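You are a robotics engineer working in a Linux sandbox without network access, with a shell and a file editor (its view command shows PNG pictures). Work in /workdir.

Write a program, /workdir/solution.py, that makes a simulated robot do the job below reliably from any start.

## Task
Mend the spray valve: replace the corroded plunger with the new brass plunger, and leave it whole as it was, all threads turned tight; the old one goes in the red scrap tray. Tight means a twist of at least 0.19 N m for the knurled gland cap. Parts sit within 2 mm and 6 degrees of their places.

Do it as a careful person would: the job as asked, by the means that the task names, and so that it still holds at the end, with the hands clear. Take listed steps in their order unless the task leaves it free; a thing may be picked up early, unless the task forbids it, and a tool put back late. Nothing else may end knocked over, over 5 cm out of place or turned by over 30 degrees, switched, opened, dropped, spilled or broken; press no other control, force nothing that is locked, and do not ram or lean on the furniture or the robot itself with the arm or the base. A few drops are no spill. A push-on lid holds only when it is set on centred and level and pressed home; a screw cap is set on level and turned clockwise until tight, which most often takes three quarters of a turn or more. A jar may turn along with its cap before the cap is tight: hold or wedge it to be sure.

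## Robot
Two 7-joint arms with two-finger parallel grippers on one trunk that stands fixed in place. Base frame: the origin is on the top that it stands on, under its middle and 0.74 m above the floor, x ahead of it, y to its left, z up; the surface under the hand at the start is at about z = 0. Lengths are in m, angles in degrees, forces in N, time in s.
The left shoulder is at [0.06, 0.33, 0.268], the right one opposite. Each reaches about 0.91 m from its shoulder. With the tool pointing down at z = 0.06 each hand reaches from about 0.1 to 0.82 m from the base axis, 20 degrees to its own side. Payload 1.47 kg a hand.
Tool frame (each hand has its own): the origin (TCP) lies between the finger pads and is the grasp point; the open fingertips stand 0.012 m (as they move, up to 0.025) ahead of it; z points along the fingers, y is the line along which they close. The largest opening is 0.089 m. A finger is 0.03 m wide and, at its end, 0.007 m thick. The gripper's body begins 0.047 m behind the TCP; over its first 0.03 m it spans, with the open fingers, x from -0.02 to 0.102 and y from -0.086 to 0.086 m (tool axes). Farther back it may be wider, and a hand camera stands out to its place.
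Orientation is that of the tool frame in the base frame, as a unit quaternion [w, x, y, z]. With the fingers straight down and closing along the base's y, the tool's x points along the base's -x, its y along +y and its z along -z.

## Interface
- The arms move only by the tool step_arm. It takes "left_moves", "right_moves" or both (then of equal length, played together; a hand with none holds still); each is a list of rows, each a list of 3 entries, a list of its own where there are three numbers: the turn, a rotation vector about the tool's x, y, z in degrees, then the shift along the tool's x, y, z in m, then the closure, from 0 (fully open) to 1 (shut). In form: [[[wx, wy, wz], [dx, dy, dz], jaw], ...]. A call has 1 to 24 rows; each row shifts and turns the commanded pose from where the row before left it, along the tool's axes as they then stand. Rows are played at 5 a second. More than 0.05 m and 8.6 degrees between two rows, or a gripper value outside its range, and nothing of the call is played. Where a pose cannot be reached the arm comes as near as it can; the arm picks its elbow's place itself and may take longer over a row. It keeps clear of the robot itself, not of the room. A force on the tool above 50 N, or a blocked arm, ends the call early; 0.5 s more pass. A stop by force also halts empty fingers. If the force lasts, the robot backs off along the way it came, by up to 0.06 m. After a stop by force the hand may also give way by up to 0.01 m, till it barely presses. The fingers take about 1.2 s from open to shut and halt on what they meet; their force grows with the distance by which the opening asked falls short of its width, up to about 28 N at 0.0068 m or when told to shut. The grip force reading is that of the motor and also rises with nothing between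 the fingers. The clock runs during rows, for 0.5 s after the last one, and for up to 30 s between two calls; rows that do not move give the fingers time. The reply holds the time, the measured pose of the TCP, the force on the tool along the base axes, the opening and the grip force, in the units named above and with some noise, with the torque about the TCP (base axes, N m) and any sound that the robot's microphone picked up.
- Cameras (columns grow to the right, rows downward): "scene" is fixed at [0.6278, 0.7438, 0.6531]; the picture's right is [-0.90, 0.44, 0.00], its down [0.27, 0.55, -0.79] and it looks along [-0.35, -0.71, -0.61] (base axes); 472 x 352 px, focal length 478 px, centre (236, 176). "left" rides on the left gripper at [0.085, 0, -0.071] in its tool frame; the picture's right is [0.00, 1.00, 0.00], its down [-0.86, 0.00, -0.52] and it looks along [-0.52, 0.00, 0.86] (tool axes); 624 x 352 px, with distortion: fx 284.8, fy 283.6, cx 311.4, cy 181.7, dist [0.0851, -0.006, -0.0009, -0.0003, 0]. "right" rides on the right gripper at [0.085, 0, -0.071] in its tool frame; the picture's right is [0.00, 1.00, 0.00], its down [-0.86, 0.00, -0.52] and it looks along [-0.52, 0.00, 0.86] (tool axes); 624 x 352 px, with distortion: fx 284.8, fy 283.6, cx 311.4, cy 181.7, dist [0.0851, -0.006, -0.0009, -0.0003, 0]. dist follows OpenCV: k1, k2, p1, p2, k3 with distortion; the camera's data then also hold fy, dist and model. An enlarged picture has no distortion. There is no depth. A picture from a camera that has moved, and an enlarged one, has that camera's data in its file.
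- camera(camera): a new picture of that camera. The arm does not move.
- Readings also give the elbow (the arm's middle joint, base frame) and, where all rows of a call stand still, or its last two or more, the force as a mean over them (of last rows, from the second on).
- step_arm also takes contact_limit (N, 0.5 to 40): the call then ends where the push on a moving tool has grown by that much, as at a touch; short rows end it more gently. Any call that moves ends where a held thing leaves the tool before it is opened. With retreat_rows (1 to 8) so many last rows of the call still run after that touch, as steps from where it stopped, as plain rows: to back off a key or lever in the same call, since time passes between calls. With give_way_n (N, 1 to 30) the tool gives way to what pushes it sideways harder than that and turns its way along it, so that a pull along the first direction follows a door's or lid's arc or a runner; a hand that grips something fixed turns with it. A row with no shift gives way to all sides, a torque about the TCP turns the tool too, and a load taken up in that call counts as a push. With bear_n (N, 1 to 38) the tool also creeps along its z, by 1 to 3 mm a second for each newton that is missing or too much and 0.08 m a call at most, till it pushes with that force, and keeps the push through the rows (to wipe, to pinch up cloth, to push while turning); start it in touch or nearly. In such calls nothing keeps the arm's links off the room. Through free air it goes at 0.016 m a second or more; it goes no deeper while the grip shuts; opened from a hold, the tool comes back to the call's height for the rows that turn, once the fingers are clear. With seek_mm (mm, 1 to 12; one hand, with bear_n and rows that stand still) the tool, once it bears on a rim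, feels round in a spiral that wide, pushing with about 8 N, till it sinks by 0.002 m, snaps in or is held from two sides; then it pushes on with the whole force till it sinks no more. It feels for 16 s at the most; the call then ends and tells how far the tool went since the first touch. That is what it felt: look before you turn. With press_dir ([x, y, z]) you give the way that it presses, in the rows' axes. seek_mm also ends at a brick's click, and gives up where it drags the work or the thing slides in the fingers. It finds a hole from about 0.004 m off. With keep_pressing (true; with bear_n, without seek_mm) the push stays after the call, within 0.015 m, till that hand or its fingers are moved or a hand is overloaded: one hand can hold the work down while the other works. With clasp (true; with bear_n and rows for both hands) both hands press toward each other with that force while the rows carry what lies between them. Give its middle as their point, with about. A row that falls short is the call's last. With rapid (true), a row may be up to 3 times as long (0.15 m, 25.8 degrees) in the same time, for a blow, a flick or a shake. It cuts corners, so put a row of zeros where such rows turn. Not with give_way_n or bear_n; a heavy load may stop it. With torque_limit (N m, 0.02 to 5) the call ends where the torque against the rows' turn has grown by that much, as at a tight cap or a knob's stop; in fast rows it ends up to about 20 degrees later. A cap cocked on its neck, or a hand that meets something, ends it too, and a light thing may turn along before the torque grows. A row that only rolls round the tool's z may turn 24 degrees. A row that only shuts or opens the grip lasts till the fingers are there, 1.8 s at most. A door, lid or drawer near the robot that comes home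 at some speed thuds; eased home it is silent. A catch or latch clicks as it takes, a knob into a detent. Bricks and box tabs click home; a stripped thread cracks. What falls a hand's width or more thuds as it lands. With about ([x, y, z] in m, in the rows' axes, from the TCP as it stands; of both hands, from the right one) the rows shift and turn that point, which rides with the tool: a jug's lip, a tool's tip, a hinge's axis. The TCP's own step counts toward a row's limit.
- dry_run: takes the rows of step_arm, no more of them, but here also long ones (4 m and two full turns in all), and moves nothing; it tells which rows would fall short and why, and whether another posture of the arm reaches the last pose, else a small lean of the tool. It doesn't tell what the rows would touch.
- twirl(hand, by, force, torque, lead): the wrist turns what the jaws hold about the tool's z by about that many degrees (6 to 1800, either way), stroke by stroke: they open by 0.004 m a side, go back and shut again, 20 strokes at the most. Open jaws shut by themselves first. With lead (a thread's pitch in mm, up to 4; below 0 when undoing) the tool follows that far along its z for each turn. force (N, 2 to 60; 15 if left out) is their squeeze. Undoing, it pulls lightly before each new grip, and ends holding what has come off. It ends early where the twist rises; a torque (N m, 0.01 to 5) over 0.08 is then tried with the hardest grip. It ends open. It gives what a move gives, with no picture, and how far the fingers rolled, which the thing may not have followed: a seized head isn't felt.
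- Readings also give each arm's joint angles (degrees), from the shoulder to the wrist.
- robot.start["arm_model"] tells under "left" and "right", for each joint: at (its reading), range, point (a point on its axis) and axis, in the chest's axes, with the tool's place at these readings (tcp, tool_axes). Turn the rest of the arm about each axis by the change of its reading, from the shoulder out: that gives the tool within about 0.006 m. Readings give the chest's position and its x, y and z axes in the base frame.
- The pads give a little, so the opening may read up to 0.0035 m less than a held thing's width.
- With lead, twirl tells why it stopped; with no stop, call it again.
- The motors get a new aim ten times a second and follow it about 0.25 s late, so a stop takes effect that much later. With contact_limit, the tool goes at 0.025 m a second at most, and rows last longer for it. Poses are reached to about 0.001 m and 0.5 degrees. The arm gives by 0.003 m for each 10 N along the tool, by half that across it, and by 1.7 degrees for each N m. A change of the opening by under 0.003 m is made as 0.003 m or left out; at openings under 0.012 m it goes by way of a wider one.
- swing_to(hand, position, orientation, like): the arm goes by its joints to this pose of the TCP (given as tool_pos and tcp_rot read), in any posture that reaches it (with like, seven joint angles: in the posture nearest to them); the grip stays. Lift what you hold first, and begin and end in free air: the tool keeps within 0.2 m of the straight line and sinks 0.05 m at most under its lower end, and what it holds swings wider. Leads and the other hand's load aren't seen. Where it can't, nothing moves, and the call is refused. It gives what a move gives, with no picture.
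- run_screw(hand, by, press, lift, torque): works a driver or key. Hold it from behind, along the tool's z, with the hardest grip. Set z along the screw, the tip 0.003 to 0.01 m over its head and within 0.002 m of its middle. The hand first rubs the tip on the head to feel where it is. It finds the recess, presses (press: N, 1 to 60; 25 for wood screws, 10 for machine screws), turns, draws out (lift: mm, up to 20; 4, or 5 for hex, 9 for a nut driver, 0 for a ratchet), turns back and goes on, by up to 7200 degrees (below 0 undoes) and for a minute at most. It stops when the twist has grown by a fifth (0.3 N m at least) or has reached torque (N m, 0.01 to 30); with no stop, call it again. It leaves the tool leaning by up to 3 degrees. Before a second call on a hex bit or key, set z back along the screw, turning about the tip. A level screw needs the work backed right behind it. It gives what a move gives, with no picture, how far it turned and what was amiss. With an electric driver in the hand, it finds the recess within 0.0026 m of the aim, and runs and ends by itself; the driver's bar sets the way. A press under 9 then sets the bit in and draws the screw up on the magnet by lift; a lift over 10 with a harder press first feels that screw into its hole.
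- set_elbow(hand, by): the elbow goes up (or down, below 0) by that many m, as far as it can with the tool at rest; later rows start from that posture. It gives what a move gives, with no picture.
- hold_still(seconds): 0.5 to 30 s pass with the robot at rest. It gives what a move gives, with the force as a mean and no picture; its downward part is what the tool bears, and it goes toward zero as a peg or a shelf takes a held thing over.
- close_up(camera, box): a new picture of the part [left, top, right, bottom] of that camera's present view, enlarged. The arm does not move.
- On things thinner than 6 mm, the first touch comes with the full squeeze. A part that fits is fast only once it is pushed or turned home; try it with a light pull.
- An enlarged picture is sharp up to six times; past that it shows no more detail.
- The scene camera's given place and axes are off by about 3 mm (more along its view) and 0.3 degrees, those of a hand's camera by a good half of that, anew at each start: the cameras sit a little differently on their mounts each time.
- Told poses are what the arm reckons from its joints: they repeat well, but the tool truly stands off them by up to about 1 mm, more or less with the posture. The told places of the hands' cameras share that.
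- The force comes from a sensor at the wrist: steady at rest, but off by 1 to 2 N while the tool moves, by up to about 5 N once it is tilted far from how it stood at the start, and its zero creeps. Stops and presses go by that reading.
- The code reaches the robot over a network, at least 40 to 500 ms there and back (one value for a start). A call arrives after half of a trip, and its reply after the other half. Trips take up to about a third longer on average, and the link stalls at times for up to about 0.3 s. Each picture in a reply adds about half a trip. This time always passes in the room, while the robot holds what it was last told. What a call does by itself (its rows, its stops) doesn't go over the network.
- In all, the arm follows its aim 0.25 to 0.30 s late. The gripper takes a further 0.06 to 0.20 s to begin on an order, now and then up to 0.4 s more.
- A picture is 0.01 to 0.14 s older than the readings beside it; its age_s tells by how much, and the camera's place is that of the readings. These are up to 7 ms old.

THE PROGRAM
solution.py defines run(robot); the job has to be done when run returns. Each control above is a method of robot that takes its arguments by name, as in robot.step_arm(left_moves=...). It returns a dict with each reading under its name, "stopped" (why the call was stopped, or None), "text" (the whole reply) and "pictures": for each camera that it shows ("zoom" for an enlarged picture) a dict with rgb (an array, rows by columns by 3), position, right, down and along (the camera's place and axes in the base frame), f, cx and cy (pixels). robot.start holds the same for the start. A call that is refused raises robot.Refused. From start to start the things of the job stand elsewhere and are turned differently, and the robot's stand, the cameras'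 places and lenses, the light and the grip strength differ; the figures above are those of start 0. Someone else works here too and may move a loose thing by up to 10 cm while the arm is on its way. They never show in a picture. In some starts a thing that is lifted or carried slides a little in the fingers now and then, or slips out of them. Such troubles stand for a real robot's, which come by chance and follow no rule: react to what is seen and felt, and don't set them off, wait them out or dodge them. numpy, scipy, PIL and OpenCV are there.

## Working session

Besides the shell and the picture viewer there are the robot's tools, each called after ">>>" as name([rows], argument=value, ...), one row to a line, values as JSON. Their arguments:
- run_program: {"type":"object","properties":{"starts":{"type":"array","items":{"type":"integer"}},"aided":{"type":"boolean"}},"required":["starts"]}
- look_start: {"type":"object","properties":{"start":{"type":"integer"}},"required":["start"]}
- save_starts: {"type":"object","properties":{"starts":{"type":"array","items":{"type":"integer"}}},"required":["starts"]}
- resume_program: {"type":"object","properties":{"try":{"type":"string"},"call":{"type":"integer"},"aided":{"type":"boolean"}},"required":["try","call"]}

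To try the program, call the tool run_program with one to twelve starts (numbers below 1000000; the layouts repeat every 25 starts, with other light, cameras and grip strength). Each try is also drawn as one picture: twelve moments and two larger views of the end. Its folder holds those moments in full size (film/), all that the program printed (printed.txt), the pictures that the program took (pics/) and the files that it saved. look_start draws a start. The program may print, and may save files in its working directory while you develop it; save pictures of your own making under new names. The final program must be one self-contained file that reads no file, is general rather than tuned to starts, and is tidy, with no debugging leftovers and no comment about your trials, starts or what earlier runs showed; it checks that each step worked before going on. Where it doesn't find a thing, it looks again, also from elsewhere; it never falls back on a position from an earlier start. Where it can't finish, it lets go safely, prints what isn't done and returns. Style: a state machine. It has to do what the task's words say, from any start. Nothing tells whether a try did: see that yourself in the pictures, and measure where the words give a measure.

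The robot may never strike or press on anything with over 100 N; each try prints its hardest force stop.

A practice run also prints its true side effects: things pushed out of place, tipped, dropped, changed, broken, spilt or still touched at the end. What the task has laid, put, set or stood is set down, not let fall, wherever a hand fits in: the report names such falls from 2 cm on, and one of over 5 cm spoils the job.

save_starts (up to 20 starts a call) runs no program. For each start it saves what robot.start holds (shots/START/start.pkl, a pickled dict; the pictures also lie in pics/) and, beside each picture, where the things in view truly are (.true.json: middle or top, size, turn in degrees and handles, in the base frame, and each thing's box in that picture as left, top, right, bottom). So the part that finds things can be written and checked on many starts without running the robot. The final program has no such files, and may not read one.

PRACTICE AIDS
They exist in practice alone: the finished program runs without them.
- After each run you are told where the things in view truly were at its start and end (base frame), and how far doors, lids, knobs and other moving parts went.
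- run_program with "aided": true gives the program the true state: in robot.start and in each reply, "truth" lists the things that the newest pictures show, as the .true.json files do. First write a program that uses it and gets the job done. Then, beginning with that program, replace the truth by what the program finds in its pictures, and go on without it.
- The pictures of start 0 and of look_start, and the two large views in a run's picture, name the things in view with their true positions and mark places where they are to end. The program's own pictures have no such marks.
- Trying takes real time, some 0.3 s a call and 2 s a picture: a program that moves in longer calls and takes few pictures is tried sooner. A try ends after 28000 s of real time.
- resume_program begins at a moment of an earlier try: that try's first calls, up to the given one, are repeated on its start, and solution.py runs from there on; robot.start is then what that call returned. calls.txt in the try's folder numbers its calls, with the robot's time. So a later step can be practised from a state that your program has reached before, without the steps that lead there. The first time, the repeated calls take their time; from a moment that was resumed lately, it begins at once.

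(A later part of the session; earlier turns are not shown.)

```bash
cd /workdir && cat src/e_job.py
```

```text
# ---------------------------------------------------------------- the job

HIGH, LOW = 0.15, 0.09  # the hand or its load passes over the valve at the first, over loose parts at the second
OVER_VALVE = 0.185      # heights of the TCP for a look
OVER_TRAY = 0.105
SPARE_OPENING = 0.014
PITCHES = (-30, 72)     # at which the hand can come down to the table
SCOOP = -25             # pitch at which a lying part is taken; a quarter turn from there stands it up
TIGHT = 0.28            # N m, well over what is asked
MOST_STEPS, MOST_HITCHES = 160, 20


def laying_pitch(part, axis):
    """The pitch at which to put down a part with this axis in the tool's frame, and its tilt by then.

    It is stood upright if the wrist allows that, else laid on its side; scrap may lie as it comes.
    """
    upright = round(np.degrees(np.arctan2(axis[0], -axis[2])), 2)
    ways = [(upright - tilt, tilt) for tilt in (0, 90, -90, 180, -180) if PITCHES[0] <= upright - tilt <= PITCHES[1]]
    return min(ways, key=lambda way: abs(way[0] if part is OLD else way[1]))


class Job:
    """A state machine: each state is a method that does one step, checks it and returns the next state."""

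    def __init__(self, robot):
        self.robot = robot
        self.hands = [Hand(robot, side) for side in ("left", "right")]
        self.scene_gains = white_balance([robot.start["pictures"]["scene"]])
        self.scene = View(robot.start["pictures"]["scene"], self.scene_gains)
        self.hand = None
        self.valve, self.sighted = None, False
        self.trays, self.plate, self.leaflet = {}, None, None
        self.lookouts, self.first_views = [], []    # aims that overlook the bench, and what they showed at first
        self.stack, self.perch = WORN, 0.0          # the parts on the valve, and how far the topmost is off its seat
        self.tight = False
        self.loose = {}                             # poses of the parts that are neither on the valve nor held
        self.last_seen, self.searched = {}, []      # where parts last were, and the spots searched in vain
        self.held = self.hold = None                # the part in the fingers, and its pose in the tool's frame
        self.failed_aims = []

    def run(self):
        state, hitches = self.survey, 0
        for _ in range(MOST_STEPS):
            try:
                state = state()
            except Hitch as hitch:
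                print(f"{state.__name__}: {hitch}")
                state, hitches = self.recover, hitches + 1
            if not state:
                return
            if hitches > MOST_HITCHES:
                break
        self.give_up()

    # ------------------------------------------------------------ states

    def survey(self):
        """Finds the valve and the trays, picks the arm that serves them best and parks the other."""
        views = [self.scene] + [View(hand.first_picture, hand.gains) for hand in self.hands]
        for twist in (None, 1, 0, -1):
            for hand in self.hands if twist is not None else ():
                with suppress(Hitch):
                    hand.park(twist)
                views += [hand.look(), View(self.robot.camera(camera="scene")["pictures"]["scene"], self.scene_gains)]
            valve = find_valve(views, capped=True)
            self.trays = {colour: find_tray(views, colour) for colour in TRAY_SIZES}
            if valve.score > 0.9 and all(tray.score > 0.5 for tray in self.trays.values()):
                break
        else:
            raise Hitch("the valve or a tray is not to be seen")
        self.valve, self.last_seen[NEW] = valve.foot, self.trays["yellow"].centre
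        places = np.array([self.valve] + [tray.centre for tray in self.trays.values()])
        busy, idle = sorted(self.hands, key=lambda hand: apart(places, hand.arm.base).max())
        idle.park()
        busy.swing(busy.aim_near(at_height(self.valve, 0.27)))
        self.hand = busy
        return self.choose

    def choose(self):
        if not self.sighted:
            return self.sight_valve
        if self.held:
            return self.put_on if self.held is self.wanted() and self.holds_true() else self.set_down
        if self.missing():
            return self.search
        if OLD in self.stack or not self.top_is_home():
            return self.unscrew if self.stack[-1] is GLAND and self.perch < 2 * THREAD_LENGTH else self.take_off
        return self.pick_up if self.wanted() or not self.scrapped() else self.inspect

    def sight_valve(self):
        """Finds the valve from high above, then its exact axis from three sides."""
        hand = self.hand
        self.travel(hand.aim_near(at_height(self.valve, 0.27)))
        self.valve = find_valve([hand.look()], CAP in self.stack, area_round(self.valve, 0.15), MM).foot
        aims = hand.circle(at_height(self.valve, max(OVER_VALVE, self.level_at(self.valve))))
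        if self.lookouts:
            views = self.views_from(aims, self.look_at_valve)
            if self.take_hanging(views):
                return self.lift_off
            self.valve = self.read_valve(views).foot
        else:
            self.calibrate(aims)
        self.sighted = True
        return self.choose

    def search(self):
        """Looks over the bench for a part whose place is not known, and goes near whatever is new there."""
        part = self.missing()[0]
        if part is self.next_on_valve():
            self.visit_valve(self.hand.aim_near(self.valve).yaw, part)
            if part in self.stack:
                return self.choose
        views = self.look_over_bench()
        spots = find_spots(views, self.first_views, part.colour, self.known_balls(), self.last_seen[part])
        spots.insert(1, self.last_seen[part])
        spots[1:] = [spot for spot in spots[1:] if all(apart(spot, other) > 0.015 for other in self.searched)]
        self.searched = self.searched + spots[:4] if len(spots) > 4 else []
        best = Pose(self.valve)
        for spot in spots[:4]:
            if best.score < SURE:
                best = max(best, self.study(part, spot), key=lambda pose: pose.score)
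        if best.score < LIKELY:
            raise Hitch(f"the {part.name} is not to be found")
        self.loose[part], self.searched, self.first_views = best, [], self.first_views or views
        return self.choose

    def take_off(self):
        part = self.stack[-1]
        self.grasp_on_valve(part, self.hand.aim_near(self.valve).yaw)
        if self.perch > part.play:
            self.hold.score = 0.0
        return self.lift_off

    def unscrew(self):
        hand = self.hand
        azimuth = hand.azimuth(self.valve)
        self.grasp_on_valve(GLAND, azimuth - TWIST_LIMIT)
        self.tight = False
        for _ in range(10):
            self.stroke(azimuth + TWIST_LIMIT)
            if hand.aim.position[2] > GLAND.seat + GLAND.grip + 0.8 * THREAD_LENGTH:
                level = hand.aim
                if not hand.move(level.raised(0.005), step=0.002, contact_limit=5):
                    self.hold = Pose(GLAND.grip * UP, -UP, 1.0)
                    return self.lift_off
                hand.move(level)
            self.regrip(azimuth - TWIST_LIMIT)
        raise Hitch("the gland cap does not come off")

    def lift_off(self):
        hand = self.hand
        self.stack, self.perch = self.stack[:-1], 0.0
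        if hand.move(hand.aim.raised(0.008), contact_limit=25):
            self.stack += (self.held,)
            raise Hitch(f"the {self.held.name} is stuck")
        hand.move(hand.aim.at(self.level_at(self.valve)))
        self.check_hold()
        self.check_valve()
        return self.choose

    def set_down(self):
        """Stands the held part on a bare spot of its tray, or lays it there if it cannot be stood up."""
        hand, part = self.hand, self.held
        colour = "red" if part is OLD else "yellow"
        view = self.visit_tray(colour)
        self.check_hold()
        aim = self.free_place(view, self.trays[colour], part)
        self.travel(aim.raised(0.025))
        if not hand.move(aim.raised(0.004), contact_limit=4):
            hand.move(aim.raised(-0.008), step=0.0015, contact_limit=2.5)
        if hand.position[2] > aim.position[2] + 0.018:
            raise Hitch(f"something is under the {part.name}")
        self.loose[part] = Pose(aim.position + aim.rotation @ self.hold.foot, aim.rotation @ self.hold.axis)
        self.release()
        self.visit_part(part, hand.aim)
        return self.choose

    def pick_up(self):
        hand = self.hand
        part = self.wanted() if self.scrapped() else OLD
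        self.visit_part(part, self.grip_on(part))
        self.grasp(part, self.loose[part], self.grip_on(part))
        del self.loose[part]
        hand.move(hand.aim.raised(0.02))
        self.check_hold()
        return self.choose

    def put_on(self):
        hand, part = self.hand, self.held
        yaw = hand.azimuth(self.valve) + TWIST_LIMIT if part is GLAND else hand.aim_near(self.valve).yaw
        self.travel(self.holding_aim(at_height(self.valve, HIGH), yaw))
        self.check_valve()
        self.check_hold()
        if part is not self.wanted() or not self.holds_true():
            return self.choose
        seat = part.seat + THREAD_LENGTH * (part is GLAND)
        aim = self.holding_aim(at_height(self.valve, seat), yaw)
        entry = NECK.height if part is NEW else NEW.seat + PLUNGER.height
        hand.move(aim.raised(entry - seat + 0.01))
        hand.move(aim.raised(0.003), step=0.004, contact_limit=4)
        if hand.position[2] > aim.position[2] + 0.006:
            hand.seek(force=5)
        else:
            hand.move(aim.raised(-0.006), step=0.0015, contact_limit=12 if part is CAP else 3)
        note("seated", part.name, (hand.position - aim.position) * 1000)
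        if hand.position[2] > aim.position[2] + 0.008:
            raise Hitch(f"the {part.name} does not go home")
        self.stack += (part,)
        return self.tighten if part is GLAND else self.let_go

    def tighten(self):
        """Runs the gland cap down till it bears, then turns it on in small steps till it takes the full twist."""
        hand = self.hand
        azimuth, top = hand.azimuth(self.valve), hand.aim.position[2]
        for stroke in range(10):
            if self.stroke(azimuth - TWIST_LIMIT, roll=23.5 if stroke < 5 else 12, torque_limit=0.1):
                if self.twist_home(azimuth):
                    break
            self.regrip(azimuth + TWIST_LIMIT)
        else:
            raise Hitch("the gland cap does not get tight")
        if top - hand.aim.position[2] < THREAD_LENGTH / 2:
            raise Hitch("the gland cap binds too soon")
        self.tight = True
        return self.let_go

    def let_go(self):
        hand = self.hand
        self.release()
        hand.move(hand.aim.at(OVER_VALVE))
        self.check_valve()
        if not self.top_is_home():
            raise Hitch(f"the {self.stack[-1].name} sits too high")
        return self.choose

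    def inspect(self):
        """Makes sure that the old plunger is still in the scrap tray, and takes the hand clear."""
        self.visit_part(OLD, self.grip_on(OLD))
        if not self.scrapped():
            return self.choose
        self.hand.move(self.hand.aim.at(0.25))
        print("The valve is mended and the corroded plunger is in the scrap tray.")
        return None

    def recover(self):
        """Backs straight out of whatever went wrong; a part that is still held is stood down and taken anew."""
        hand = self.hand
        if not hand:
            return self.survey
        if self.held and hand.grips(self.held.width) and self.held not in self.stack:
            self.hold.score = 0.0
        elif self.held or hand.read("gripper_force") > 5:
            self.release()
        clear = hand.aim.at(max(hand.aim.position[2], self.level_at(hand.position)))
        if hand.can_follow([clear]):
            hand.move(clear)
        else:
            hand.swing(hand.aim_near(at_height(self.valve, 0.35)))
        hand.steady()
        return self.choose

    def give_up(self):
        hand = self.hand
        if self.held and self.held not in self.stack:
            with suppress(Hitch):
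                self.set_down()
        with suppress(Hitch):
            if self.held and self.held not in self.stack:
                hand.move(hand.aim.at(0), contact_limit=4)
        with suppress(Hitch):
            if hand:
                self.release()
                hand.move(hand.aim.at(0.25))
        undone = [f"the {part.name} is not on the valve" for part in MENDED if part not in self.stack]
        undone += [f"the {part.name} is not home" for part in self.stack[-1:] if not self.top_is_home()]
        undone += ["the corroded plunger is not in the scrap tray"] * (not self.scrapped())
        print("Not done:", "; ".join(undone) or "the last check")

    # ------------------------------------------------------------ what is where

    def wanted(self):
        """The part of the mended valve that goes on next, if any."""
        return MENDED[len(self.stack)] if OLD not in self.stack and self.stack != MENDED else None

    def next_on_valve(self):
        """The part that could have dropped onto the valve as it now stands, if any."""
        if not self.stack and OLD in self.missing():
            return OLD
        return (MENDED + (None,))[len(self.stack)]

    def missing(self):
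        return [part for part in WORN + (NEW,) if part not in (*self.stack, *self.loose, self.held)]

    def scrapped(self):
        return OLD in self.loose and self.trays["red"].margin(self.loose[OLD].along(PLUNGER)).min() > 0.008

    def top_is_home(self):
        return not self.stack or self.perch < self.stack[-1].play and (self.stack[-1] is not GLAND or self.tight)

    def holds_true(self):
        """Whether the held part sits in the fingers as it has to for going on the valve."""
        off = np.linalg.norm(self.hold.foot - self.held.grip * UP)
        return self.hold.score > 0 and self.hold.axis[2] < -0.999 and off < 0.005

    def floor_under(self, point):
        tops = [surface.centre[2] for surface in (*self.trays.values(), self.plate) if surface.margin(point) > 0]
        return at_height(point, max(tops, default=0.0))

    def known_balls(self):
        """Balls (x, y, z, radius) that cover the valve and the loose parts."""
        balls = [(*self.valve[:2], z, 0.022) for z in np.arange(0.03, 0.135, 0.01)] + [(*self.valve[:2], 0.02, 0.036)]
        return balls + [(*point, part.shape.radius + 0.006)
                        for part, pose in self.loose.items() for point in pose.along(part.shape)]

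    def obstacles(self, but=None):
        """What stands on the table, as posts (x, y, radius, top)."""
        posts = [(*self.valve[:2], 0.02, stack_shape(self.stack, self.perch).height), (*self.valve[:2], 0.04, 0.035)]
        posts += [(*point[:2], 0.002, TRAY_RIM) for tray in self.trays.values() for point in tray.rim()]
< truncated lines 320-365 >
...; if they show it elsewhere, it is followed."""
        old, new = self.trays[colour], find_tray(views, colour)
        moved = apart(new.centre, old.centre)
        note("tray", colour, new.centre, new.yaw, new.score)
        if new.score > 0.5 and moved < 0.2:
            self.trays[colour] = new
            for pose in self.loose.values():
                if old.margin(pose.foot) > 0 and moved > 0.03:
                    pose.foot = pose.foot + new.centre - old.centre
        return new.score > 0.25 and moved < 0.02

    def visit_tray(self, colour):
        """Looks at a tray from over its middle, if need be from higher up and other sides; returns the view."""
        hand = self.hand
        for level, side in ((0, None), (0.3, 0), (0.2, 1), (0.2, 2)):
            place = self.trays[colour].centre
            place = at_height(place, max(level, self.level_at(place)))
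            self.travel(hand.aim_near(place) if side is None else hand.circle(place)[side])
            view = hand.look()
            if self.track_tray(colour, [view]):
                return view
        raise Hitch(f"the {colour} tray is not to be seen")

    def study(self, part, spot):
        """The pose of a part that may lie anyhow near a spot, as seen from three sides."""
        hand, spot = self.hand, self.floor_under(spot)
        aims = [aim for aim in hand.circle(at_height(spot, self.level_at(spot))) if hand.can_follow(self.route(aim))]
        if len(aims) < 2:
            return Pose(spot)
        views = self.views_from(aims, lambda: hand.look_closely(spot[None] + 0.01 * UP, 0.035 + 0.7 * part.shape.height))
        pose = find_part(views, part, spot)
        middle = pose.at(part.shape.height / 2)
        note("study", part.name, middle, "tilt", round(angle_between(pose.axis, UP)), round(bearing(pose.axis)), pose.score)
        others = [self.valve] + [other.at(thing.shape.height / 2) for thing, other in self.loose.items()]
        if apart(np.array(others), middle).min() < 0.008:
            return Pose(spot)
        return Pose(self.floor_under(middle), UP, pose.score) if pose.upright else pose

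    def visit_part(self, part, aim):
        """Measures the pose of a loose part anew; one look from over the aim will do if it stands upright."""
        guess = self.loose.pop(part)
        spot = self.last_seen[part] = guess.at(part.shape.height / 2)
        pose = Pose(self.floor_under(spot))
        if guess.upright and not aim.pitch:
            self.travel(aim.at(OVER_TRAY), width=part.width + SPARE_OPENING)
            view = self.hand.look_closely(pose.along(part.shape), part.shape.radius + 0.02)
            pose = fit([view], part.shape, pose, 0.012)
            note("measure", part.name, (pose.foot - guess.foot) * 1000, pose.score)
        if pose.score < SURE:
            pose = self.study(part, spot)
        if pose.score < LIKELY:
            raise Hitch(f"the {part.name} is not where it was")
        self.loose[part] = pose

    def visit_valve(self, yaw, part):
        self.travel(Aim(at_height(self.valve, OVER_VALVE), yaw), width=part.width + SPARE_OPENING)
        self.check_valve()

    def look_at_valve(self):
        return self.hand.look_closely(self.valve + np.outer([0.06, 0.145], UP), 0.025)

    def read_valve(self, views):
        """Reads which parts are on the valve and how high the topmost sits, and returns the valve's pose."""
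        expected, fallen = self.stack, self.next_on_valve()
        stacks = [expected, expected[:-1]] + [expected + (fallen,)] * (fallen in self.missing())
        readings = [(stack, perch * MM) for stack in stacks for perch in np.arange(0, 21.1, 1.5)]
        pose = Pose(self.valve)
        for blur in (0.6 * MM, 0.3 * MM):
            stack, perch = max(readings, key=lambda reading: support(views, stack_shape(*reading), pose, blur))
            pose = fit(views, stack_shape(stack, perch), pose, 0.003, keep=2)
        note("valve", len(stack), perch, (pose.foot - self.valve) * 1000, pose.score)
        if pose.score < LIKELY or self.sighted and apart(pose.foot, self.valve) > 0.002:
            self.sighted = False
            raise Hitch("the valve does not look as it should")
        self.stack, self.perch = stack, perch
        if len(stack) < len(expected):
            self.last_seen[expected[-1]] = self.valve
            raise Hitch(f"the {expected[-1].name} is not on the valve")
        return pose

    def check_valve(self):
        self.read_valve([self.look_at_valve()])

    def check_hold(self):
        """Makes sure that the part is still in the fingers, and sees how far it has slid along them."""
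        hand, part = self.hand, self.held
        if not hand.grips(part.width):
            raise Hitch(f"the {part.name} has slipped out")
        if self.hold.axis[2] < -0.99:
            position, rotation = hand.position, hand.rotation
            guess = Pose(position + rotation @ self.hold.foot, rotation @ self.hold.axis)
            view = hand.look_closely(guess.along(part.shape), part.shape.radius + 0.014)
            pose = fit([view], part.shape, guess, (0.012, 0.001), shifts=rotation.T[[2, 1]])
            slide = (pose.foot - guess.foot) @ rotation[:, 2]
            note("hold", part.name, slide * 1000, self.hold.foot * 1000, pose.score)
            if slide > 0.002 and pose.score > LIKELY:
                self.hold.foot = self.hold.foot + slide * UP

    # ------------------------------------------------------------ plans

    def rate(self, aims, part):
        """The room round the hand at each aim, and how well the aim does by that and by the wrist's twist."""
        hand = self.hand
        robot = [(0, 0, 0.08, 1)] + [(*other.arm.base[:2], 0.07, 1) for other in self.hands]
        room = hand_clearance(aims, part.width + SPARE_OPENING, np.vstack([self.obstacles(but=part), robot]))
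        twists = np.abs([aim.yaw - hand.azimuth(aim.position) for aim in aims])
        ratings = np.minimum(room, 0.02) + 4 * np.minimum(room - 0.003, 0)
        return room, ratings - 3e-4 * np.maximum(twists - TWIST_LIMIT, 0)

    def best_aim(self, aims, merits, part):
        """The aim that does best by its merit and its rating, of those that the arm can get to."""
        hand = self.hand
        room, ratings = self.rate(aims, part)
        ratings += merits - [2e-5 * abs(aim.yaw - hand.aim.yaw) for aim in aims]
        ratings -= [0.03 * sum(aim.resembles(other) for other in self.failed_aims) for aim in aims]
        ranked = [index for index in np.argsort(-ratings) if room[index] > -0.003]
        for rank in np.unique(np.geomspace(1, len(ranked), 40).astype(int)) if ranked else ():
            aim = aims[ranked[rank - 1]]
            if hand.can_follow(self.route(aim)):
                note("aim", aim.position, round(aim.yaw), aim.pitch, "rank", rank, "room", room[ranked[rank - 1]], "merit", merits[ranked[rank - 1]])
                return aim
        raise Hitch(f"there is no way for the hand to take or leave the {part.name}")

    def grip_on(self, part):
        """The aim at which to take a loose part: along its axis if it stands, else so as to right it."""
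        hand, pose = self.hand, self.loose[part]
        yaws = bearing(pose.axis) + np.arange(0, 360, 10 if abs(pose.axis[2]) > 0.98 else 180)
        aims = [hand.aim_at(pose.at(part.grip), yaw) for yaw in yaws if pose.upright]
        merits = [0.11] * len(aims)
        for way in part.ways_up(pose):
            point = way.along(part.shape)[3]
            level = max(point[2], way.at(part.shape.height / 2)[2])
            floor = max(self.floor_under(point)[2], level - 0.02)
            for yaw, pitch in itertools.product(yaws, (SCOOP, 0, -SCOOP)):
                tilt = laying_pitch(part, way.axis @ Aim(point, yaw, pitch).rotation)[1]
                for lift, shift in itertools.product((0.0005, 0.004, 0.008, 0.012), (0, -0.008, 0.008)):
                    tcp = at_height(point + shift * heading(yaw), floor + lift) + tcp_over_tips(yaw, pitch)
                    depth = level - floor - lift
                    aims.append(hand.aim_at(tcp, yaw, pitch))
                    merits.append(0.03 * (2 - abs(tilt) / 90) + min(depth, 0.012) + 10 * min(depth - 0.004, 0)
                                  - 0.3 * abs(shift))
        return self.best_aim(aims, np.array(merits), part)

    def free_place(self, view, tray, part):
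        """The aim at which to let go of the held part on a bare spot of a tray."""
        pitch, tilt = laying_pitch(part, self.hold.axis)
        rotation = Aim(tray.centre, 0, pitch).rotation
        ahead, _, height = resting(part.shape, np.zeros(3), rotation @ self.hold.axis).foot - rotation @ self.hold.foot
        extent = np.hypot(part.shape.radius, part.shape.height / 2 * (abs(tilt) == 90))
        places = tray.points(grid(*[np.arange(-0.096, 0.1, 0.012)] * 2).reshape(-1, 2))
        places = places[tray.margin(places) > extent + 0.022]
        others = [pose.foot for pose in self.loose.values() if tray.margin(pose.foot) > 0]
        spread = np.min([apart(places, other) for other in others], axis=0) if others else tray.margin(places)
        merits = 2 * np.minimum(bare_reach(view, places) - extent, 0.02) + 0.1 * spread - ~self.hand.reaches(places)
        twists = np.linspace(-TWIST_LIMIT, TWIST_LIMIT, 17)
        aims = [Aim(place + ahead * heading(yaw) + height * UP, yaw, pitch)
                for place in places for yaw in self.hand.azimuth(place) + twists]
        merits = np.repeat(merits, len(twists))
        if tilt and part is not OLD:    # it will have to be scooped up from there
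            head = bearing(rotation @ self.hold.axis)
            scoops = [self.hand.aim_at(aim.position + aim.rotation @ self.hold.foot + 0.02 * UP, aim.yaw + head, SCOOP)
                      for aim in aims]
            merits += self.rate(scoops, part)[1]
        return self.best_aim(aims, merits, part)

    def level_at(self, point):
        """The height of the TCP at which the hand and its load pass over all that is near a point, at any yaw."""
        posts = np.vstack([self.obstacles(), (*self.valve[:2], 0.02, HIGH - 0.01)])
        below = np.linalg.norm(self.hold.foot) if self.held else FINGER_LEAD
        over = np.interp(apart(posts, point) - posts[:, 2], (0.07, 0.11, 0.14, 0.16), (below + 0.01, 0, -0.04, -0.2))
        return max(LOW + below, (posts[:, 3] + over).max())

    def route(self, aim):
        """The way to an aim: up, over what lies between with the fingers pointing down, and down."""
        start = self.hand.aim
        distance = apart(aim.position, start.position)
        if distance < 0.02 and max(abs(aim.yaw - start.yaw), abs(aim.pitch - start.pitch)) < 5:
            return [start.at(max(start.position[2], aim.position[2])), aim]
        stops = [Aim(start.position, start.yaw).towards(Aim(aim.position, aim.yaw), share)
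                 for share in np.linspace(0, 1, 2 + int(distance / 0.035))]
        stops = [stop.at(max(stop.position[2], self.level_at(stop.position))) for stop in stops]
        return [start.at(stops[0].position[2]), *stops, aim.at(stops[-1].position[2]), aim]

    def holding_aim(self, foot, yaw):
        """The aim at which the foot of a part that is held true is at a place."""
        return Aim(foot - Aim(foot, yaw).rotation @ self.hold.foot, yaw)

    # ------------------------------------------------------------ movements

    def travel(self, aim, width=None):
        route = self.route(aim)
        if len(route) > 2:
            self.hand.move(route.pop(0))
            self.hand.steady()
        self.hand.move(*route, width=width)

    def grasp_on_valve(self, part, yaw):
        self.visit_valve(yaw, part)
        pose = Pose(at_height(self.valve, part.seat + self.perch))
        self.grasp(part, pose, Aim(pose.at(part.grip), yaw))

    def take_hanging(self, views):
        """Takes hold of a missing part if the views show it hanging aslant on the valve."""
        part = self.next_on_valve()
        if self.held or part not in self.missing():
            return False
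        pose = best_resting(views, part.shape, at_height(self.valve, part.seat + 0.015), (0, 20))
        note("hanging", part.name, pose)
        if pose.score < LIKELY or pose.upright:
            return False
        aims = [self.hand.aim_at(pose.at(part.grip), bearing(pose.axis) + side) for side in (0, 180)]
        self.grasp(part, pose, min(aims, key=lambda aim: abs(aim.yaw - self.hand.azimuth(self.valve))))
        self.stack += (part,)
        return True

    def grasp(self, part, pose, aim):
        hand = self.hand
        top = pose.foot[2] + underside(part.shape, -pose.axis)
        self.travel(aim.at(top + 0.035), width=part.width + SPARE_OPENING)
        self.failed_aims.append(aim)
        if hand.move(aim, contact_limit=4):
            if hand.position[2] > aim.position[2] + 0.003:
                raise Hitch(f"the fingers met something on the way to the {part.name}")
            hand.move(hand.aim.raised(0.001))
        hand.set_opening(part.width - SQUEEZE)
        note("grip", part.name, hand.read("opening"), hand.read("gripper_force"))
        if not hand.grips(part.width):
            raise Hitch(f"the fingers missed the {part.name}")
        self.failed_aims = []
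        in_plane = aim.rotation * [1, 0, 1]
        holds = [Pose((way.foot - hand.position) @ in_plane, unit(way.axis @ in_plane), 1.0)
                 for way in part.ways_up(pose)]
        self.held, self.hold = part, min(holds, key=lambda hold: abs(laying_pitch(part, hold.axis)[1]))

    def release(self):
        """Opens the fingers a little; what they held is missing until it is seen again."""
        hand = self.hand
        if self.held:
            self.last_seen[self.held] = hand.position
        width = self.held.width if self.held else hand.read("opening")
        self.held = self.hold = None
        hand.set_opening(min(width + SPARE_OPENING, FULL_OPENING))

    def stroke(self, yaw, **options):
        """Turns the gland cap along its thread; tells whether a limit ended the turn."""
        aim = self.hand.aim
        return self.hand.move(Aim(aim.position + (yaw - aim.yaw) / 360 * THREAD_PITCH * UP, yaw), **options)

    def regrip(self, yaw):
        hand = self.hand
        hand.move(hand.aim, Aim(hand.aim.position, yaw), width=GLAND.width + 0.008)
        hand.set_opening(GLAND.width - SQUEEZE)
        if not hand.grips(GLAND.width):
            raise Hitch("the fingers missed the gland cap")

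    def twist_home(self, azimuth):
        """Turns the gland cap on by small steps; tells whether it came to take the full twist."""
        hand = self.hand
        if hand.aim.yaw - azimuth < 50 - TWIST_LIMIT:
            self.regrip(azimuth - 40)
        for _ in range(15):
            self.stroke(hand.aim.yaw - 4)
            if abs(hand.read("torque")[2]) > TIGHT:
                return True
        return False


def run(robot):
    Job(robot).run()
```

>>> run_program(starts=[71,72,73,74,75,76,77,78,79,80,81,82], aided=true)

```text
start 71: the program ran to its end; ended at 335 s after 232 calls; force stops 0; side effects: valve worn was dropped, not set down; picture: runs/026_start71/film.png
truly, at the start (base frame, m): clamped spray head middle [0.191, 0.116, 0.041], turned -92.0 degrees; new brass plunger middle [0.311, 0.342, 0.035], turned -94.0 degrees; blue push cap middle [0.193, 0.166, 0.129], turned -92.0 degrees; knurled gland cap middle [0.193, 0.166, 0.094], turned -92.0 degrees; valve scrap top [0.24, -0.1, 0.004], turned -90.0 degrees; spray valve leaflet middle [0.496, 0.076, 0.133], turned -89.0 degrees; yellow parts tray middle [0.249, 0.387, 0.007], turned -94.0 degrees; red scrap tray middle [0.24, -0.1, 0.007], turned -90.0 degrees; torch middle [0.53, 0.59, 0.022], turned -70.0 degrees
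truly, at the end (base frame, m): clamped spray head middle [0.191, 0.116, 0.041], turned -92.0 degrees; new brass plunger middle [0.311, 0.342, 0.035], turned -94.0 degrees; return spring middle [0.271, 0.344, 0.015], turned -164.0 degrees; gland bush middle [0.321, 0.386, 0.009], turned -92.0 degrees; blue push cap middle [0.263, 0.399, 0.013], turned -74.0 degrees; knurled gland cap middle [0.232, 0.447, 0.026], turned 10.0 degrees; corroded plunger middle [0.265, 0.012, 0.006], turned -50.0 degrees; valve scrap top [0.24, -0.1, 0.004], turned -90.0 degrees; red scrap tray middle [0.24, -0.1, 0.007], turned -90.0 degrees; spray valve leaflet middle [0.496, 0.076, 0.133], turned -89.0 degrees; insulating tape middle [0.52, -0.27, 0.01], turned -90.0 degrees
Not done: the new brass plunger is not on the valve; the return spring is not on the valve; the gland bush is not on the valve; the knurled gland cap is not on the valve;

start 72: the program ran to its end; ended at 521 s after 378 calls; force stops 0; side effects: none; picture: runs/026_start72/film.png
truly, at the start (base frame, m): clamped spray head middle [0.377, -0.184, 0.041], turned -63.0 degrees; new brass plunger middle [0.425, 0.072, 0.035], turned -98.0 degrees; blue push cap middle [0.354, -0.14, 0.129], turned -63.0 degrees; knurled gland cap middle [0.354, -0.14, 0.094], turned -63.0 degrees; valve scrap top [0.34, -0.4, 0.004], turned -90.0 degrees; spray valve leaflet middle [0.609, -0.15, 0.133], turned -90.0 degrees; yellow parts tray middle [0.366, 0.121, 0.007], turned -98.0 degrees; red scrap tray middle [0.34, -0.4, 0.007], turned -90.0 degrees
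truly, at the end (base frame, m): clamped spray head middle [0.377, -0.184, 0.041], turned -63.0 degrees; new brass plunger middle [0.354, -0.14, 0.101], turned -98.0 degrees; blue push cap middle [0.354, -0.14, 0.129], turned -58.0 degrees; knurled gland cap middle [0.354, -0.14, 0.094], turned 75.0 degrees; corroded plunger middle [0.34, -0.4, 0.035], turned -99.0 degrees; valve scrap top [0.34, -0.4, 0.004], turned -90.0 degrees; red scrap tray middle [0.34, -0.4, 0.007], turned -90.0 degrees; spray valve leaflet middle [0.609, -0.15, 0.133], turned -90.0 degrees; insulating tape middle [0.62, -0.57, 0.01], turned -90.0 degrees
The valve is mended and the corroded plunger is in the scrap tray.

start 73: the program ran to its end; ended at 354 s after 264 calls; force stops 0; side effects: valve worn was dropped, not set down; picture: runs/026_start73/film.png
truly, at the start (base frame, m): clamped spray head middle [0.334, 0.122, 0.041], turned -139.0 degrees; new brass plunger middle [0.504, 0.29, 0.035], turned -144.0 degrees; blue push cap middle [0.371, 0.155, 0.129], turned -139.0 degrees; knurled gland cap middle [0.371, 0.155, 0.094], turned -139.0 degrees; valve scrap top [0.17, -0.028, 0.004], turned -135.0 degrees; spray valve leaflet middle [0.53, 0.006, 0.133], turned -145.0 degrees; red scrap tray middle [0.17, -0.028, 0.007], turned -135.0 degrees; yellow parts tray middle [0.498, 0.366, 0.007], turned -144.0 degrees
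truly, at the end (base frame, m): clamped spray head middle [0.334, 0.122, 0.041], turned -139.0 degrees; new brass plunger middle [0.504, 0.29, 0.035], turned -144.0 degrees; return spring middle [0.56, 0.383, 0.015], turned 161.0 degrees; gland bush middle [0.489, 0.359, 0.009], turned -122.0 degrees; blue push cap middle [0.518, 0.421, 0.013], turned -146.0 degrees; knurled gland cap middle [0.423, 0.387, 0.026], turned -41.0 degrees; corroded plunger middle [0.399, 0.058, 0.006], turned -89.0 degrees; valve scrap top [0.17, -0.028, 0.004], turned -135.0 degrees; spray valve leaflet middle [0.53, 0.006, 0.133], turned -145.0 degrees; red scrap tray middle [0.17, -0.028, 0.007], turned -135.0 degrees; insulating tape middle [0.248, -0.346, 0.01], turned -135.0 degrees
Not done: the new brass plunger is not on the valve; the return spring is not on the valve; the gland bush is not on the valve; the knurled gland cap is not on the valve;

start 74: the program ran to its end; ended at 590 s after 394 calls; force stops 0; side effects: none; picture: runs/026_start74/film.png
truly, at the start (base frame, m): clamped spray head middle [0.251, -0.135, 0.041], turned -70.0 degrees; new brass plunger middle [0.435, 0.118, 0.035], turned -79.0 degrees; blue push cap middle [0.233, -0.088, 0.129], turned -70.0 degrees; knurled gland cap middle [0.233, -0.088, 0.094], turned -70.0 degrees; valve scrap top [0.34, -0.35, 0.004], turned -90.0 degrees; spray valve leaflet middle [0.609, -0.1, 0.133], turned -90.0 degrees; yellow parts tray middle [0.364, 0.145, 0.007], turned -79.0 degrees; red scrap tray middle [0.34, -0.35, 0.007], turned -90.0 degrees; insulating tape middle [0.62, -0.52, 0.01], turned -90.0 degrees
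truly, at the end (base frame, m): clamped spray head middle [0.251, -0.135, 0.041], turned -70.0 degrees; new brass plunger middle [0.233, -0.088, 0.101], turned -79.0 degrees; blue push cap middle [0.233, -0.088, 0.129], turned -78.0 degrees; knurled gland cap middle [0.233, -0.088, 0.094], turned -157.0 degrees; corroded plunger middle [0.338, -0.35, 0.035], turned -119.0 degrees; valve scrap top [0.34, -0.35, 0.004], turned -90.0 degrees; red scrap tray middle [0.34, -0.35, 0.007], turned -90.0 degrees; spray valve leaflet middle [0.609, -0.1, 0.133], turned -90.0 degrees; insulating tape middle [0.62, -0.52, 0.01], turned -90.0 degrees
The valve is mended and the corroded plunger is in the scrap tray.

start 75: the program ran to its end; ended at 576 s after 411 calls; force stops 0; side effects: none; picture: runs/026_start75/film.png
truly, at the start (base frame, m): clamped spray head middle [0.351, 0.125, 0.041], turned -143.0 degrees; new brass plunger middle [0.554, 0.271, 0.035], turned -125.0 degrees; blue push cap middle [0.391, 0.155, 0.129], turned -143.0 degrees; knurled gland cap middle [0.391, 0.155, 0.094], turned -143.0 degrees; valve scrap top [0.17, -0.028, 0.004], turned -135.0 degrees; spray valve leaflet middle [0.572, 0.012, 0.133], turned -136.0 degrees; red scrap tray middle [0.17, -0.028, 0.007], turned -135.0 degrees
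truly, at the end (base frame, m): clamped spray head middle [0.351, 0.125, 0.041], turned -143.0 degrees; blue push cap middle [0.391, 0.155, 0.129], turned -54.0 degrees; knurled gland cap middle [0.391, 0.155, 0.094], turned 161.0 degrees; corroded plunger middle [0.19, -0.041, 0.01], turned 46.0 degrees; valve scrap top [0.171, -0.025, 0.004], turned -134.0 degrees; red scrap tray middle [0.171, -0.025, 0.007], turned -134.0 degrees; insulating tape middle [0.247, -0.346, 0.01], turned -135.0 degrees; spray valve leaflet middle [0.572, 0.012, 0.133], turned -136.0 degrees
The valve is mended and the corroded plunger is in the scrap tray.

start 76: the program ran to its end; ended at 569 s after 335 calls; force stops 0; side effects: none; picture: runs/026_start76/film.png
truly, at the start (base frame, m): clamped spray head middle [0.349, 0.111, 0.041], turned -149.0 degrees; new brass plunger middle [0.535, 0.298, 0.035], turned -123.0 degrees; blue push cap middle [0.392, 0.137, 0.129], turned -149.0 degrees; knurled gland cap middle [0.392, 0.137, 0.094], turned -149.0 degrees; valve scrap top [0.17, -0.028, 0.004], turned -135.0 degrees; spray valve leaflet middle [0.534, -0.007, 0.133], turned -136.0 degrees; yellow parts tray middle [0.501, 0.367, 0.007], turned -123.0 degrees
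truly, at the end (base frame, m): clamped spray head middle [0.349, 0.111, 0.041], turned -149.0 degrees; blue push cap middle [0.392, 0.137, 0.129], turned -128.0 degrees; knurled gland cap middle [0.392, 0.137, 0.094], turned 134.0 degrees; corroded plunger middle [0.186, -0.062, 0.035], turned -160.0 degrees; valve scrap top [0.17, -0.028, 0.004], turned -135.0 degrees; red scrap tray middle [0.17, -0.028, 0.007], turned -135.0 degrees; insulating tape middle [0.247, -0.346, 0.01], turned -135.0 degrees; spray valve leaflet middle [0.534, -0.007, 0.133], turned -136.0 degrees
The valve is mended and the corroded plunger is in the scrap tray.

start 77: the program ran to its end; ended at 625 s after 525 calls; force stops 0; side effects: none; picture: runs/026_start77/film.png
truly, at the start (base frame, m): clamped spray head middle [0.278, 0.154, 0.041], turned -170.0 degrees; new brass plunger middle [0.479, 0.282, 0.035], turned -167.0 degrees; blue push cap middle [0.327, 0.162, 0.129], turned -170.0 degrees; knurled gland cap middle [0.327, 0.162, 0.094], turned -170.0 degrees; valve scrap top [0.17, -0.028, 0.004], turned -135.0 degrees; spray valve leaflet middle [0.548, -0.012, 0.133], turned -134.0 degrees; red scrap tray middle [0.17, -0.028, 0.007], turned -135.0 degrees; yellow parts tray middle [0.503, 0.355, 0.007], turned -167.0 degrees
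truly, at the end (base frame, m): clamped spray head middle [0.278, 0.154, 0.041], turned -170.0 degrees; new brass plunger middle [0.327, 0.163, 0.101], turned -163.0 degrees; blue push cap middle [0.523, 0.443, 0.013], turned -133.0 degrees; knurled gland cap middle [0.327, 0.162, 0.094], turned 146.0 degrees; corroded plunger middle [0.207, -0.054, 0.01], turned 65.0 degrees; valve scrap top [0.169, -0.029, 0.004], turned -135.0 degrees; yellow parts tray middle [0.503, 0.355, 0.007], turned -167.0 degrees
Not done: the blue push cap is not on the valve

start 78: the program ran to its end; ended at 747 s after 535 calls; force stops 0; side effects: none; picture: runs/026_start78/film.png
truly, at the start (base frame, m): clamped spray head middle [0.329, 0.121, 0.041], turned -175.0 degrees; new brass plunger middle [0.476, 0.306, 0.035], turned -140.0 degrees; blue push cap middle [0.379, 0.125, 0.129], turned -175.0 degrees; knurled gland cap middle [0.379, 0.125, 0.094], turned -175.0 degrees; valve scrap top [0.17, -0.028, 0.004], turned -135.0 degrees; spray valve leaflet middle [0.592, 0.031, 0.133], turned -135.0 degrees; yellow parts tray middle [0.465, 0.381, 0.007], turned -140.0 degrees
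truly, at the end (base frame, m): clamped spray head middle [0.329, 0.121, 0.041], turned -175.0 degrees; gland bush middle [0.379, 0.124, 0.107], turned 2.0 degrees; blue push cap middle [0.379, 0.125, 0.129], turned -121.0 degrees; knurled gland cap middle [0.379, 0.125, 0.094], turned 123.0 degrees; corroded plunger middle [0.187, -0.044, 0.035], turned 80.0 degrees; valve scrap top [0.17, -0.028, 0.004], turned -135.0 degrees; red scrap tray middle [0.17, -0.028, 0.007], turned -135.0 degrees; insulating tape middle [0.247, -0.346, 0.01], turned -135.0 degrees; spray valve leaflet middle [0.592, 0.031, 0.133], turned -135.0 degrees
The valve is mended and the corroded plunger is in the scrap tray.

start 79: the program ran to its end; ended at 566 s after 380 calls; force stops 0; side effects: none; picture: runs/026_start79/film.png
truly, at the start (base frame, m): clamped spray head middle [0.404, -0.135, 0.041], turned -99.0 degrees; new brass plunger middle [0.416, 0.086, 0.035], turned -101.0 degrees; blue push cap middle [0.412, -0.085, 0.129], turned -99.0 degrees; knurled gland cap middle [0.412, -0.085, 0.094], turned -99.0 degrees; valve scrap top [0.34, -0.35, 0.004], turned -90.0 degrees; spray valve leaflet middle [0.605, -0.079, 0.133], turned -90.0 degrees; red scrap tray middle [0.34, -0.35, 0.007], turned -90.0 degrees; yellow parts tray middle [0.36, 0.138, 0.007], turned -101.0 degrees
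truly, at the end (base frame, m): clamped spray head middle [0.404, -0.135, 0.041], turned -100.0 degrees; new brass plunger middle [0.412, -0.086, 0.101], turned -99.0 degrees; blue push cap middle [0.412, -0.086, 0.129], turned -101.0 degrees; knurled gland cap middle [0.412, -0.085, 0.094], turned 32.0 degrees; corroded plunger middle [0.34, -0.353, 0.035], turned -112.0 degrees; valve scrap top [0.34, -0.35, 0.004], turned -90.0 degrees; red scrap tray middle [0.34, -0.35, 0.007], turned -90.0 degrees; insulating tape middle [0.62, -0.52, 0.01], turned -90.0 degrees; spray valve leaflet middle [0.605, -0.079, 0.133], turned -90.0 degrees
The valve is mended and the corroded plunger is in the scrap tray.

start 80: the program ran to its end; ended at 786 s after 598 calls; force stops 0; side effects: none; picture: runs/026_start80/film.png
truly, at the start (base frame, m): clamped spray head middle [0.348, 0.105, 0.041], turned -106.0 degrees; new brass plunger middle [0.515, 0.231, 0.035], turned -133.0 degrees; blue push cap middle [0.362, 0.153, 0.129], turned -106.0 degrees; knurled gland cap middle [0.362, 0.153, 0.094], turned -106.0 degrees; valve scrap top [0.17, -0.028, 0.004], turned -135.0 degrees; spray valve leaflet middle [0.55, -0.009, 0.133], turned -136.0 degrees; yellow parts tray middle [0.495, 0.304, 0.007], turned -133.0 degrees
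truly, at the end (base frame, m): clamped spray head middle [0.348, 0.105, 0.041], turned -106.0 degrees; new brass plunger middle [0.362, 0.153, 0.101], turned 79.0 degrees; return spring middle [0.362, 0.153, 0.091], turned -120.0 degrees; gland bush middle [0.362, 0.153, 0.107], turned -117.0 degrees; blue push cap middle [0.362, 0.153, 0.129], turned -42.0 degrees; knurled gland cap middle [0.362, 0.153, 0.094], turned -179.0 degrees; corroded plunger middle [0.187, -0.044, 0.035], turned 172.0 degrees; valve scrap top [0.17, -0.028, 0.004], turned -135.0 degrees; red scrap tray middle [0.17, -0.028, 0.007], turned -135.0 degrees; insulating tape middle [0.247, -0.346, 0.01], turned -135.0 degrees; spray valve leaflet middle [0.55, -0.009, 0.133], turned -136.0 degrees
The valve is mended and the corroded plunger is in the scrap tray.

start 81: the program ran to its end; ended at 1183 s after 800 calls; force stops 0; side effects: none; picture: runs/026_start81/film.png
truly, at the start (base frame, m): clamped spray head middle [0.332, 0.115, 0.041], turned -125.0 degrees; new brass plunger middle [0.52, 0.306, 0.035], turned -115.0 degrees; blue push cap middle [0.361, 0.156, 0.129], turned -125.0 degrees; knurled gland cap middle [0.361, 0.156, 0.094], turned -125.0 degrees; valve scrap top [0.17, -0.028, 0.004], turned -135.0 degrees; spray valve leaflet middle [0.53, -0.005, 0.133], turned -138.0 degrees; yellow parts tray middle [0.477, 0.37, 0.007], turned -115.0 degrees; red scrap tray middle [0.17, -0.028, 0.007], turned -135.0 degrees
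truly, at the end (base frame, m): clamped spray head middle [0.332, 0.115, 0.041], turned -125.0 degrees; new brass plunger middle [0.361, 0.156, 0.101], turned -97.0 degrees; blue push cap middle [0.493, 0.369, 0.013], turned 64.0 degrees; knurled gland cap middle [0.361, 0.156, 0.094], turned -13.0 degrees; corroded plunger middle [0.188, -0.062, 0.035], turned -161.0 degrees; valve scrap top [0.17, -0.028, 0.004], turned -135.0 degrees; yellow parts tray middle [0.48, 0.371, 0.007], turned -114.0 degrees; spray valve leaflet middle [0.53, -0.005, 0.133], turned -138.0 degrees; torch middle [0.863, 0.255, 0.022], turned -115.0 degrees
Not done: the blue push cap is not on the valve

start 82: the program ran to its end; ended at 355 s after 313 calls; force stops 0; side effects: none; picture: runs/026_start82/film.png
truly, at the start (base frame, m): clamped spray head middle [0.414, -0.17, 0.041], turned -93.0 degrees; new brass plunger middle [0.44, 0.089, 0.035], turned -84.0 degrees; blue push cap middle [0.416, -0.12, 0.129], turned -93.0 degrees; knurled gland cap middle [0.416, -0.12, 0.094], turned -93.0 degrees; valve scrap top [0.34, -0.4, 0.004], turned -90.0 degrees; red scrap tray middle [0.34, -0.4, 0.007], turned -90.0 degrees; spray valve leaflet middle [0.609, -0.15, 0.133], turned -90.0 degrees; yellow parts tray middle [0.371, 0.121, 0.007], turned -84.0 degrees
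truly, at the end (base frame, m): clamped spray head middle [0.414, -0.17, 0.041], turned -93.0 degrees; new brass plunger middle [0.416, -0.12, 0.101], turned -84.0 degrees; gland bush middle [0.381, 0.169, 0.009], turned -83.0 degrees; blue push cap middle [0.322, 0.15, 0.013], turned -94.0 degrees; knurled gland cap middle [0.342, 0.066, 0.026], turned -10.0 degrees; corroded plunger middle [0.339, -0.4, 0.035], turned -145.0 degrees; valve scrap top [0.34, -0.4, 0.004], turned -90.0 degrees; yellow parts tray middle [0.371, 0.121, 0.007], turned -84.0 degrees; torch middle [0.63, 0.29, 0.022], turned -70.0 degrees
Not done: the return spring is not on the valve; the gland bush is not on the valve; the knurled gland cap is not on the valve; the blue push cap is not on the valve
```

```bash
cd /workdir && cat sum2.sh && ./sum2.sh 026 | cut -c1-220 | head -200
```

```text
#!/bin/bash
python3 /workdir/sumr.py $1 | grep -v 'left the tool$' | cut -c1-150 | awk '{k=$0; sub(/@[0-9]+/,"",k); if(k ~ /^0/) delete seen; if(seen[k]++<1) print}'
026_start71 calls 232 UNFINISHED
      @158 !! INJECT corroded plunger [0.2273, -0.0351, 0.1599]
      @191 !! pick_up: there is no way for the hand to take or leave the corroded plunger
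      @232 !! Not done: the new brass plunger is not on the valve; the return spring is not on the valve; the gland bush is not on the valve;
026_start72 calls 378 OK
      @51 !! INJECT blue push cap [0.3669, 0.1204, 0.117]
      @203 !! INJECT corroded plunger [0.3533, -0.1402, 0.2047]
026_start73 calls 264 UNFINISHED
      @157 !! INJECT corroded plunger [0.2691, 0.0654, 0.1726]
      @223 !! pick_up: there is no way for the hand to take or leave the corroded plunger
      @264 !! Not done: the new brass plunger is not on the valve; the return spring is not on the valve; the gland bush is not on the valve;
026_start74 calls 394 OK
      @182 STOP the right tool went since the first touch: [-0.0004, -0.0012, -0.0096] stopped in row 2 (right hand): it 
      @192 [pick_up  1] return spring moved [0.296 0.126 0.015]->[0.311 0.064 0.015] tilt 0
      @194 !! pick_up: the fingers missed the return spring
      @211 !! pick_up: the return spring is not where it was
      @337 !! INJECT blue push cap [0.2825, 0.0641, 0.1174]
026_start75 calls 411 OK
      @156 !! INJECT corroded plunger [0.243, 0.0302, 0.1639]
      @389 !! INJECT blue push cap [0.3903, 0.1543, 0.1701]
      slide blue push cap 18 19 19 41 tilt 0.0
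026_start76 calls 335 OK
      @56 !! INJECT blue push cap [0.4515, 0.4133, 0.1178]
      slide knurled gland cap 25 24 25 24 24 24 24 24 25 25 25 26 26 27 27 27 tilt 0.0
026_start77 calls 525 UNFINISHED
      @54 !! INJECT blue push cap [0.4648, 0.4186, 0.0565]
      @192 !! INJECT corroded plunger [0.1862, -0.0447, 0.0824]
      @203 !! set_down: something is under the corroded plunger
      @407 STOP the left tool went since the first touch: [-0.0007, 0.0002, -0.0097] stopped in row 2 (left hand): it san
      @503 [pick_up  4] blue push cap moved [0.471 0.422 0.013]->[0.523 0.443 0.013] tilt 0
      @505 !! pick_up: the fingers missed the blue push cap
      @522 !! pick_up: the blue push cap is not where it was
      @525 !! Not done: the blue push cap is not on the valve
      slide new brass plunger 24 23 28 28 28 29 28 28 tilt 0.0
026_start78 calls 535 OK
      @119 !! INJECT gland bush [0.4304, 0.3634, 0.0572]
      @164 !! INJECT return spring [0.4312, 0.2841, 0.1458]
      @230 !! search: the return spring is not to be found
      @391 [pick_up  1] gland bush moved [0.381 0.358 0.009]->[0.432 0.348 0.009] tilt 180
      @422 !! pick_up: the gland bush is not where it was
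      slide return spring 28 28 27 21 tilt 65.0
      slide gland bush 23 23 24 23 23 24 23 tilt 180.0
026_start79 calls 380 OK
      @49 !! INJECT blue push cap [0.3628, 0.1404, 0.1174]
      @186 !! INJECT corroded plunger [0.3255, -0.3487, 0.0812]
      @305 [pick_up  4] blue push cap moved [0.377 0.078 0.013]->[0.325 0.087 0.013] tilt 0
      @306 [pick_up  4] blue push cap moved [0.325 0.087 0.013]->[0.306 0.091 0.013] tilt 0
      @307 !! pick_up: the fingers missed the blue push cap
      @324 !! pick_up: the blue push cap is not where it was
      @371 STOP the right tool went since the first touch: [0.0002, -0.0019, 0.0] stopped in row 2 (right hand): it sank 
026_start80 calls 598 OK
      @180 !! INJECT new brass plunger [0.3917, 0.1691, 0.2037]
      @228 !! pick_up: the fingers met something on the way to the new brass plunger
      @404 [pick_up  0] yellow parts tray moved [0.496 0.303 0.007]->[0.492 0.298 0.007]
      @442 STOP the left tool went since the first touch: [-0.0007, -0.0002, -0.0096] stopped in row 2 (left hand): it sa
      @480 !! INJECT gland bush [0.4082, 0.2277, 0.1764]
      slide new brass plunger 23 23 27 25 26 tilt 95.0
      slide new brass plunger 26 26 27 26 26 26 28 tilt 119.0
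      slide new brass plunger 20 19 20 19 19 20 20 20 tilt 95.0
026_start81 calls 800 UNFINISHED
      @49 !! INJECT blue push cap [0.4773, 0.3673, 0.1173]
      @304 !! pick_up: the fingers met something on the way to the blue push cap
      @389 !! put_on: the blue push cap does not go home
      @621 !! pick_up: the blue push cap has slipped out
      @659 !! pick_up: the fingers missed the blue push cap
      @676 !! pick_up: the blue push cap is not where it was
      @800 !! Not done: the blue push cap is not on the valve
      slide blue push cap 19 19 19 19 19 19 19 19 19 19 19 19 tilt 180.0
      slide blue push cap 19 19 18 19 19 19 19 19 19 19 19 19 19 tilt 180.0
      slide blue push cap 19 18 18 18 19 19 19 18 19 20 19 19 19 tilt 180.0
      slide blue push cap 19 19 19 19 19 19 19 19 19 19 19 19 19 tilt 180.0
      slide blue push cap 18 18 19 19 19 19 18 18 18 19 18 18 18 tilt 180.0
      slide blue push cap 19 18 19 19 19 19 19 19 19 19 19 19 19 19 tilt 180.0
      slide blue push cap 19 19 19 19 19 19 19 19 19 19 19 tilt 180.0
      slide blue push cap 19 18 19 18 19 18 19 19 19 19 19 19 19 19 tilt 180.0
      slide blue push cap 19 38 tilt 180.0
      slide blue push cap 17 17 18 18 18 18 18 17 17 17 18 18 18 18 17 18 18 tilt 180.0
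      slide blue push cap 18 18 18 18 18 18 18 17 18 18 18 17 17 tilt 180.0
      slide blue push cap 18 18 18 18 18 18 18 19 19 18 19 18 18 18 18 tilt 180.0
026_start82 calls 313 UNFINISHED
      @202 !! INJECT return spring [0.4063, 0.012, 0.1353]
      @272 !! pick_up: there is no way for the hand to take or leave the return spring
      @313 !! Not done: the return spring is not on the valve; the gland bush is not on the valve; the knurled gland cap is not on the valve;
      slide corroded plunger 23 25 25 25 25 25 25 25 tilt 1.0
```

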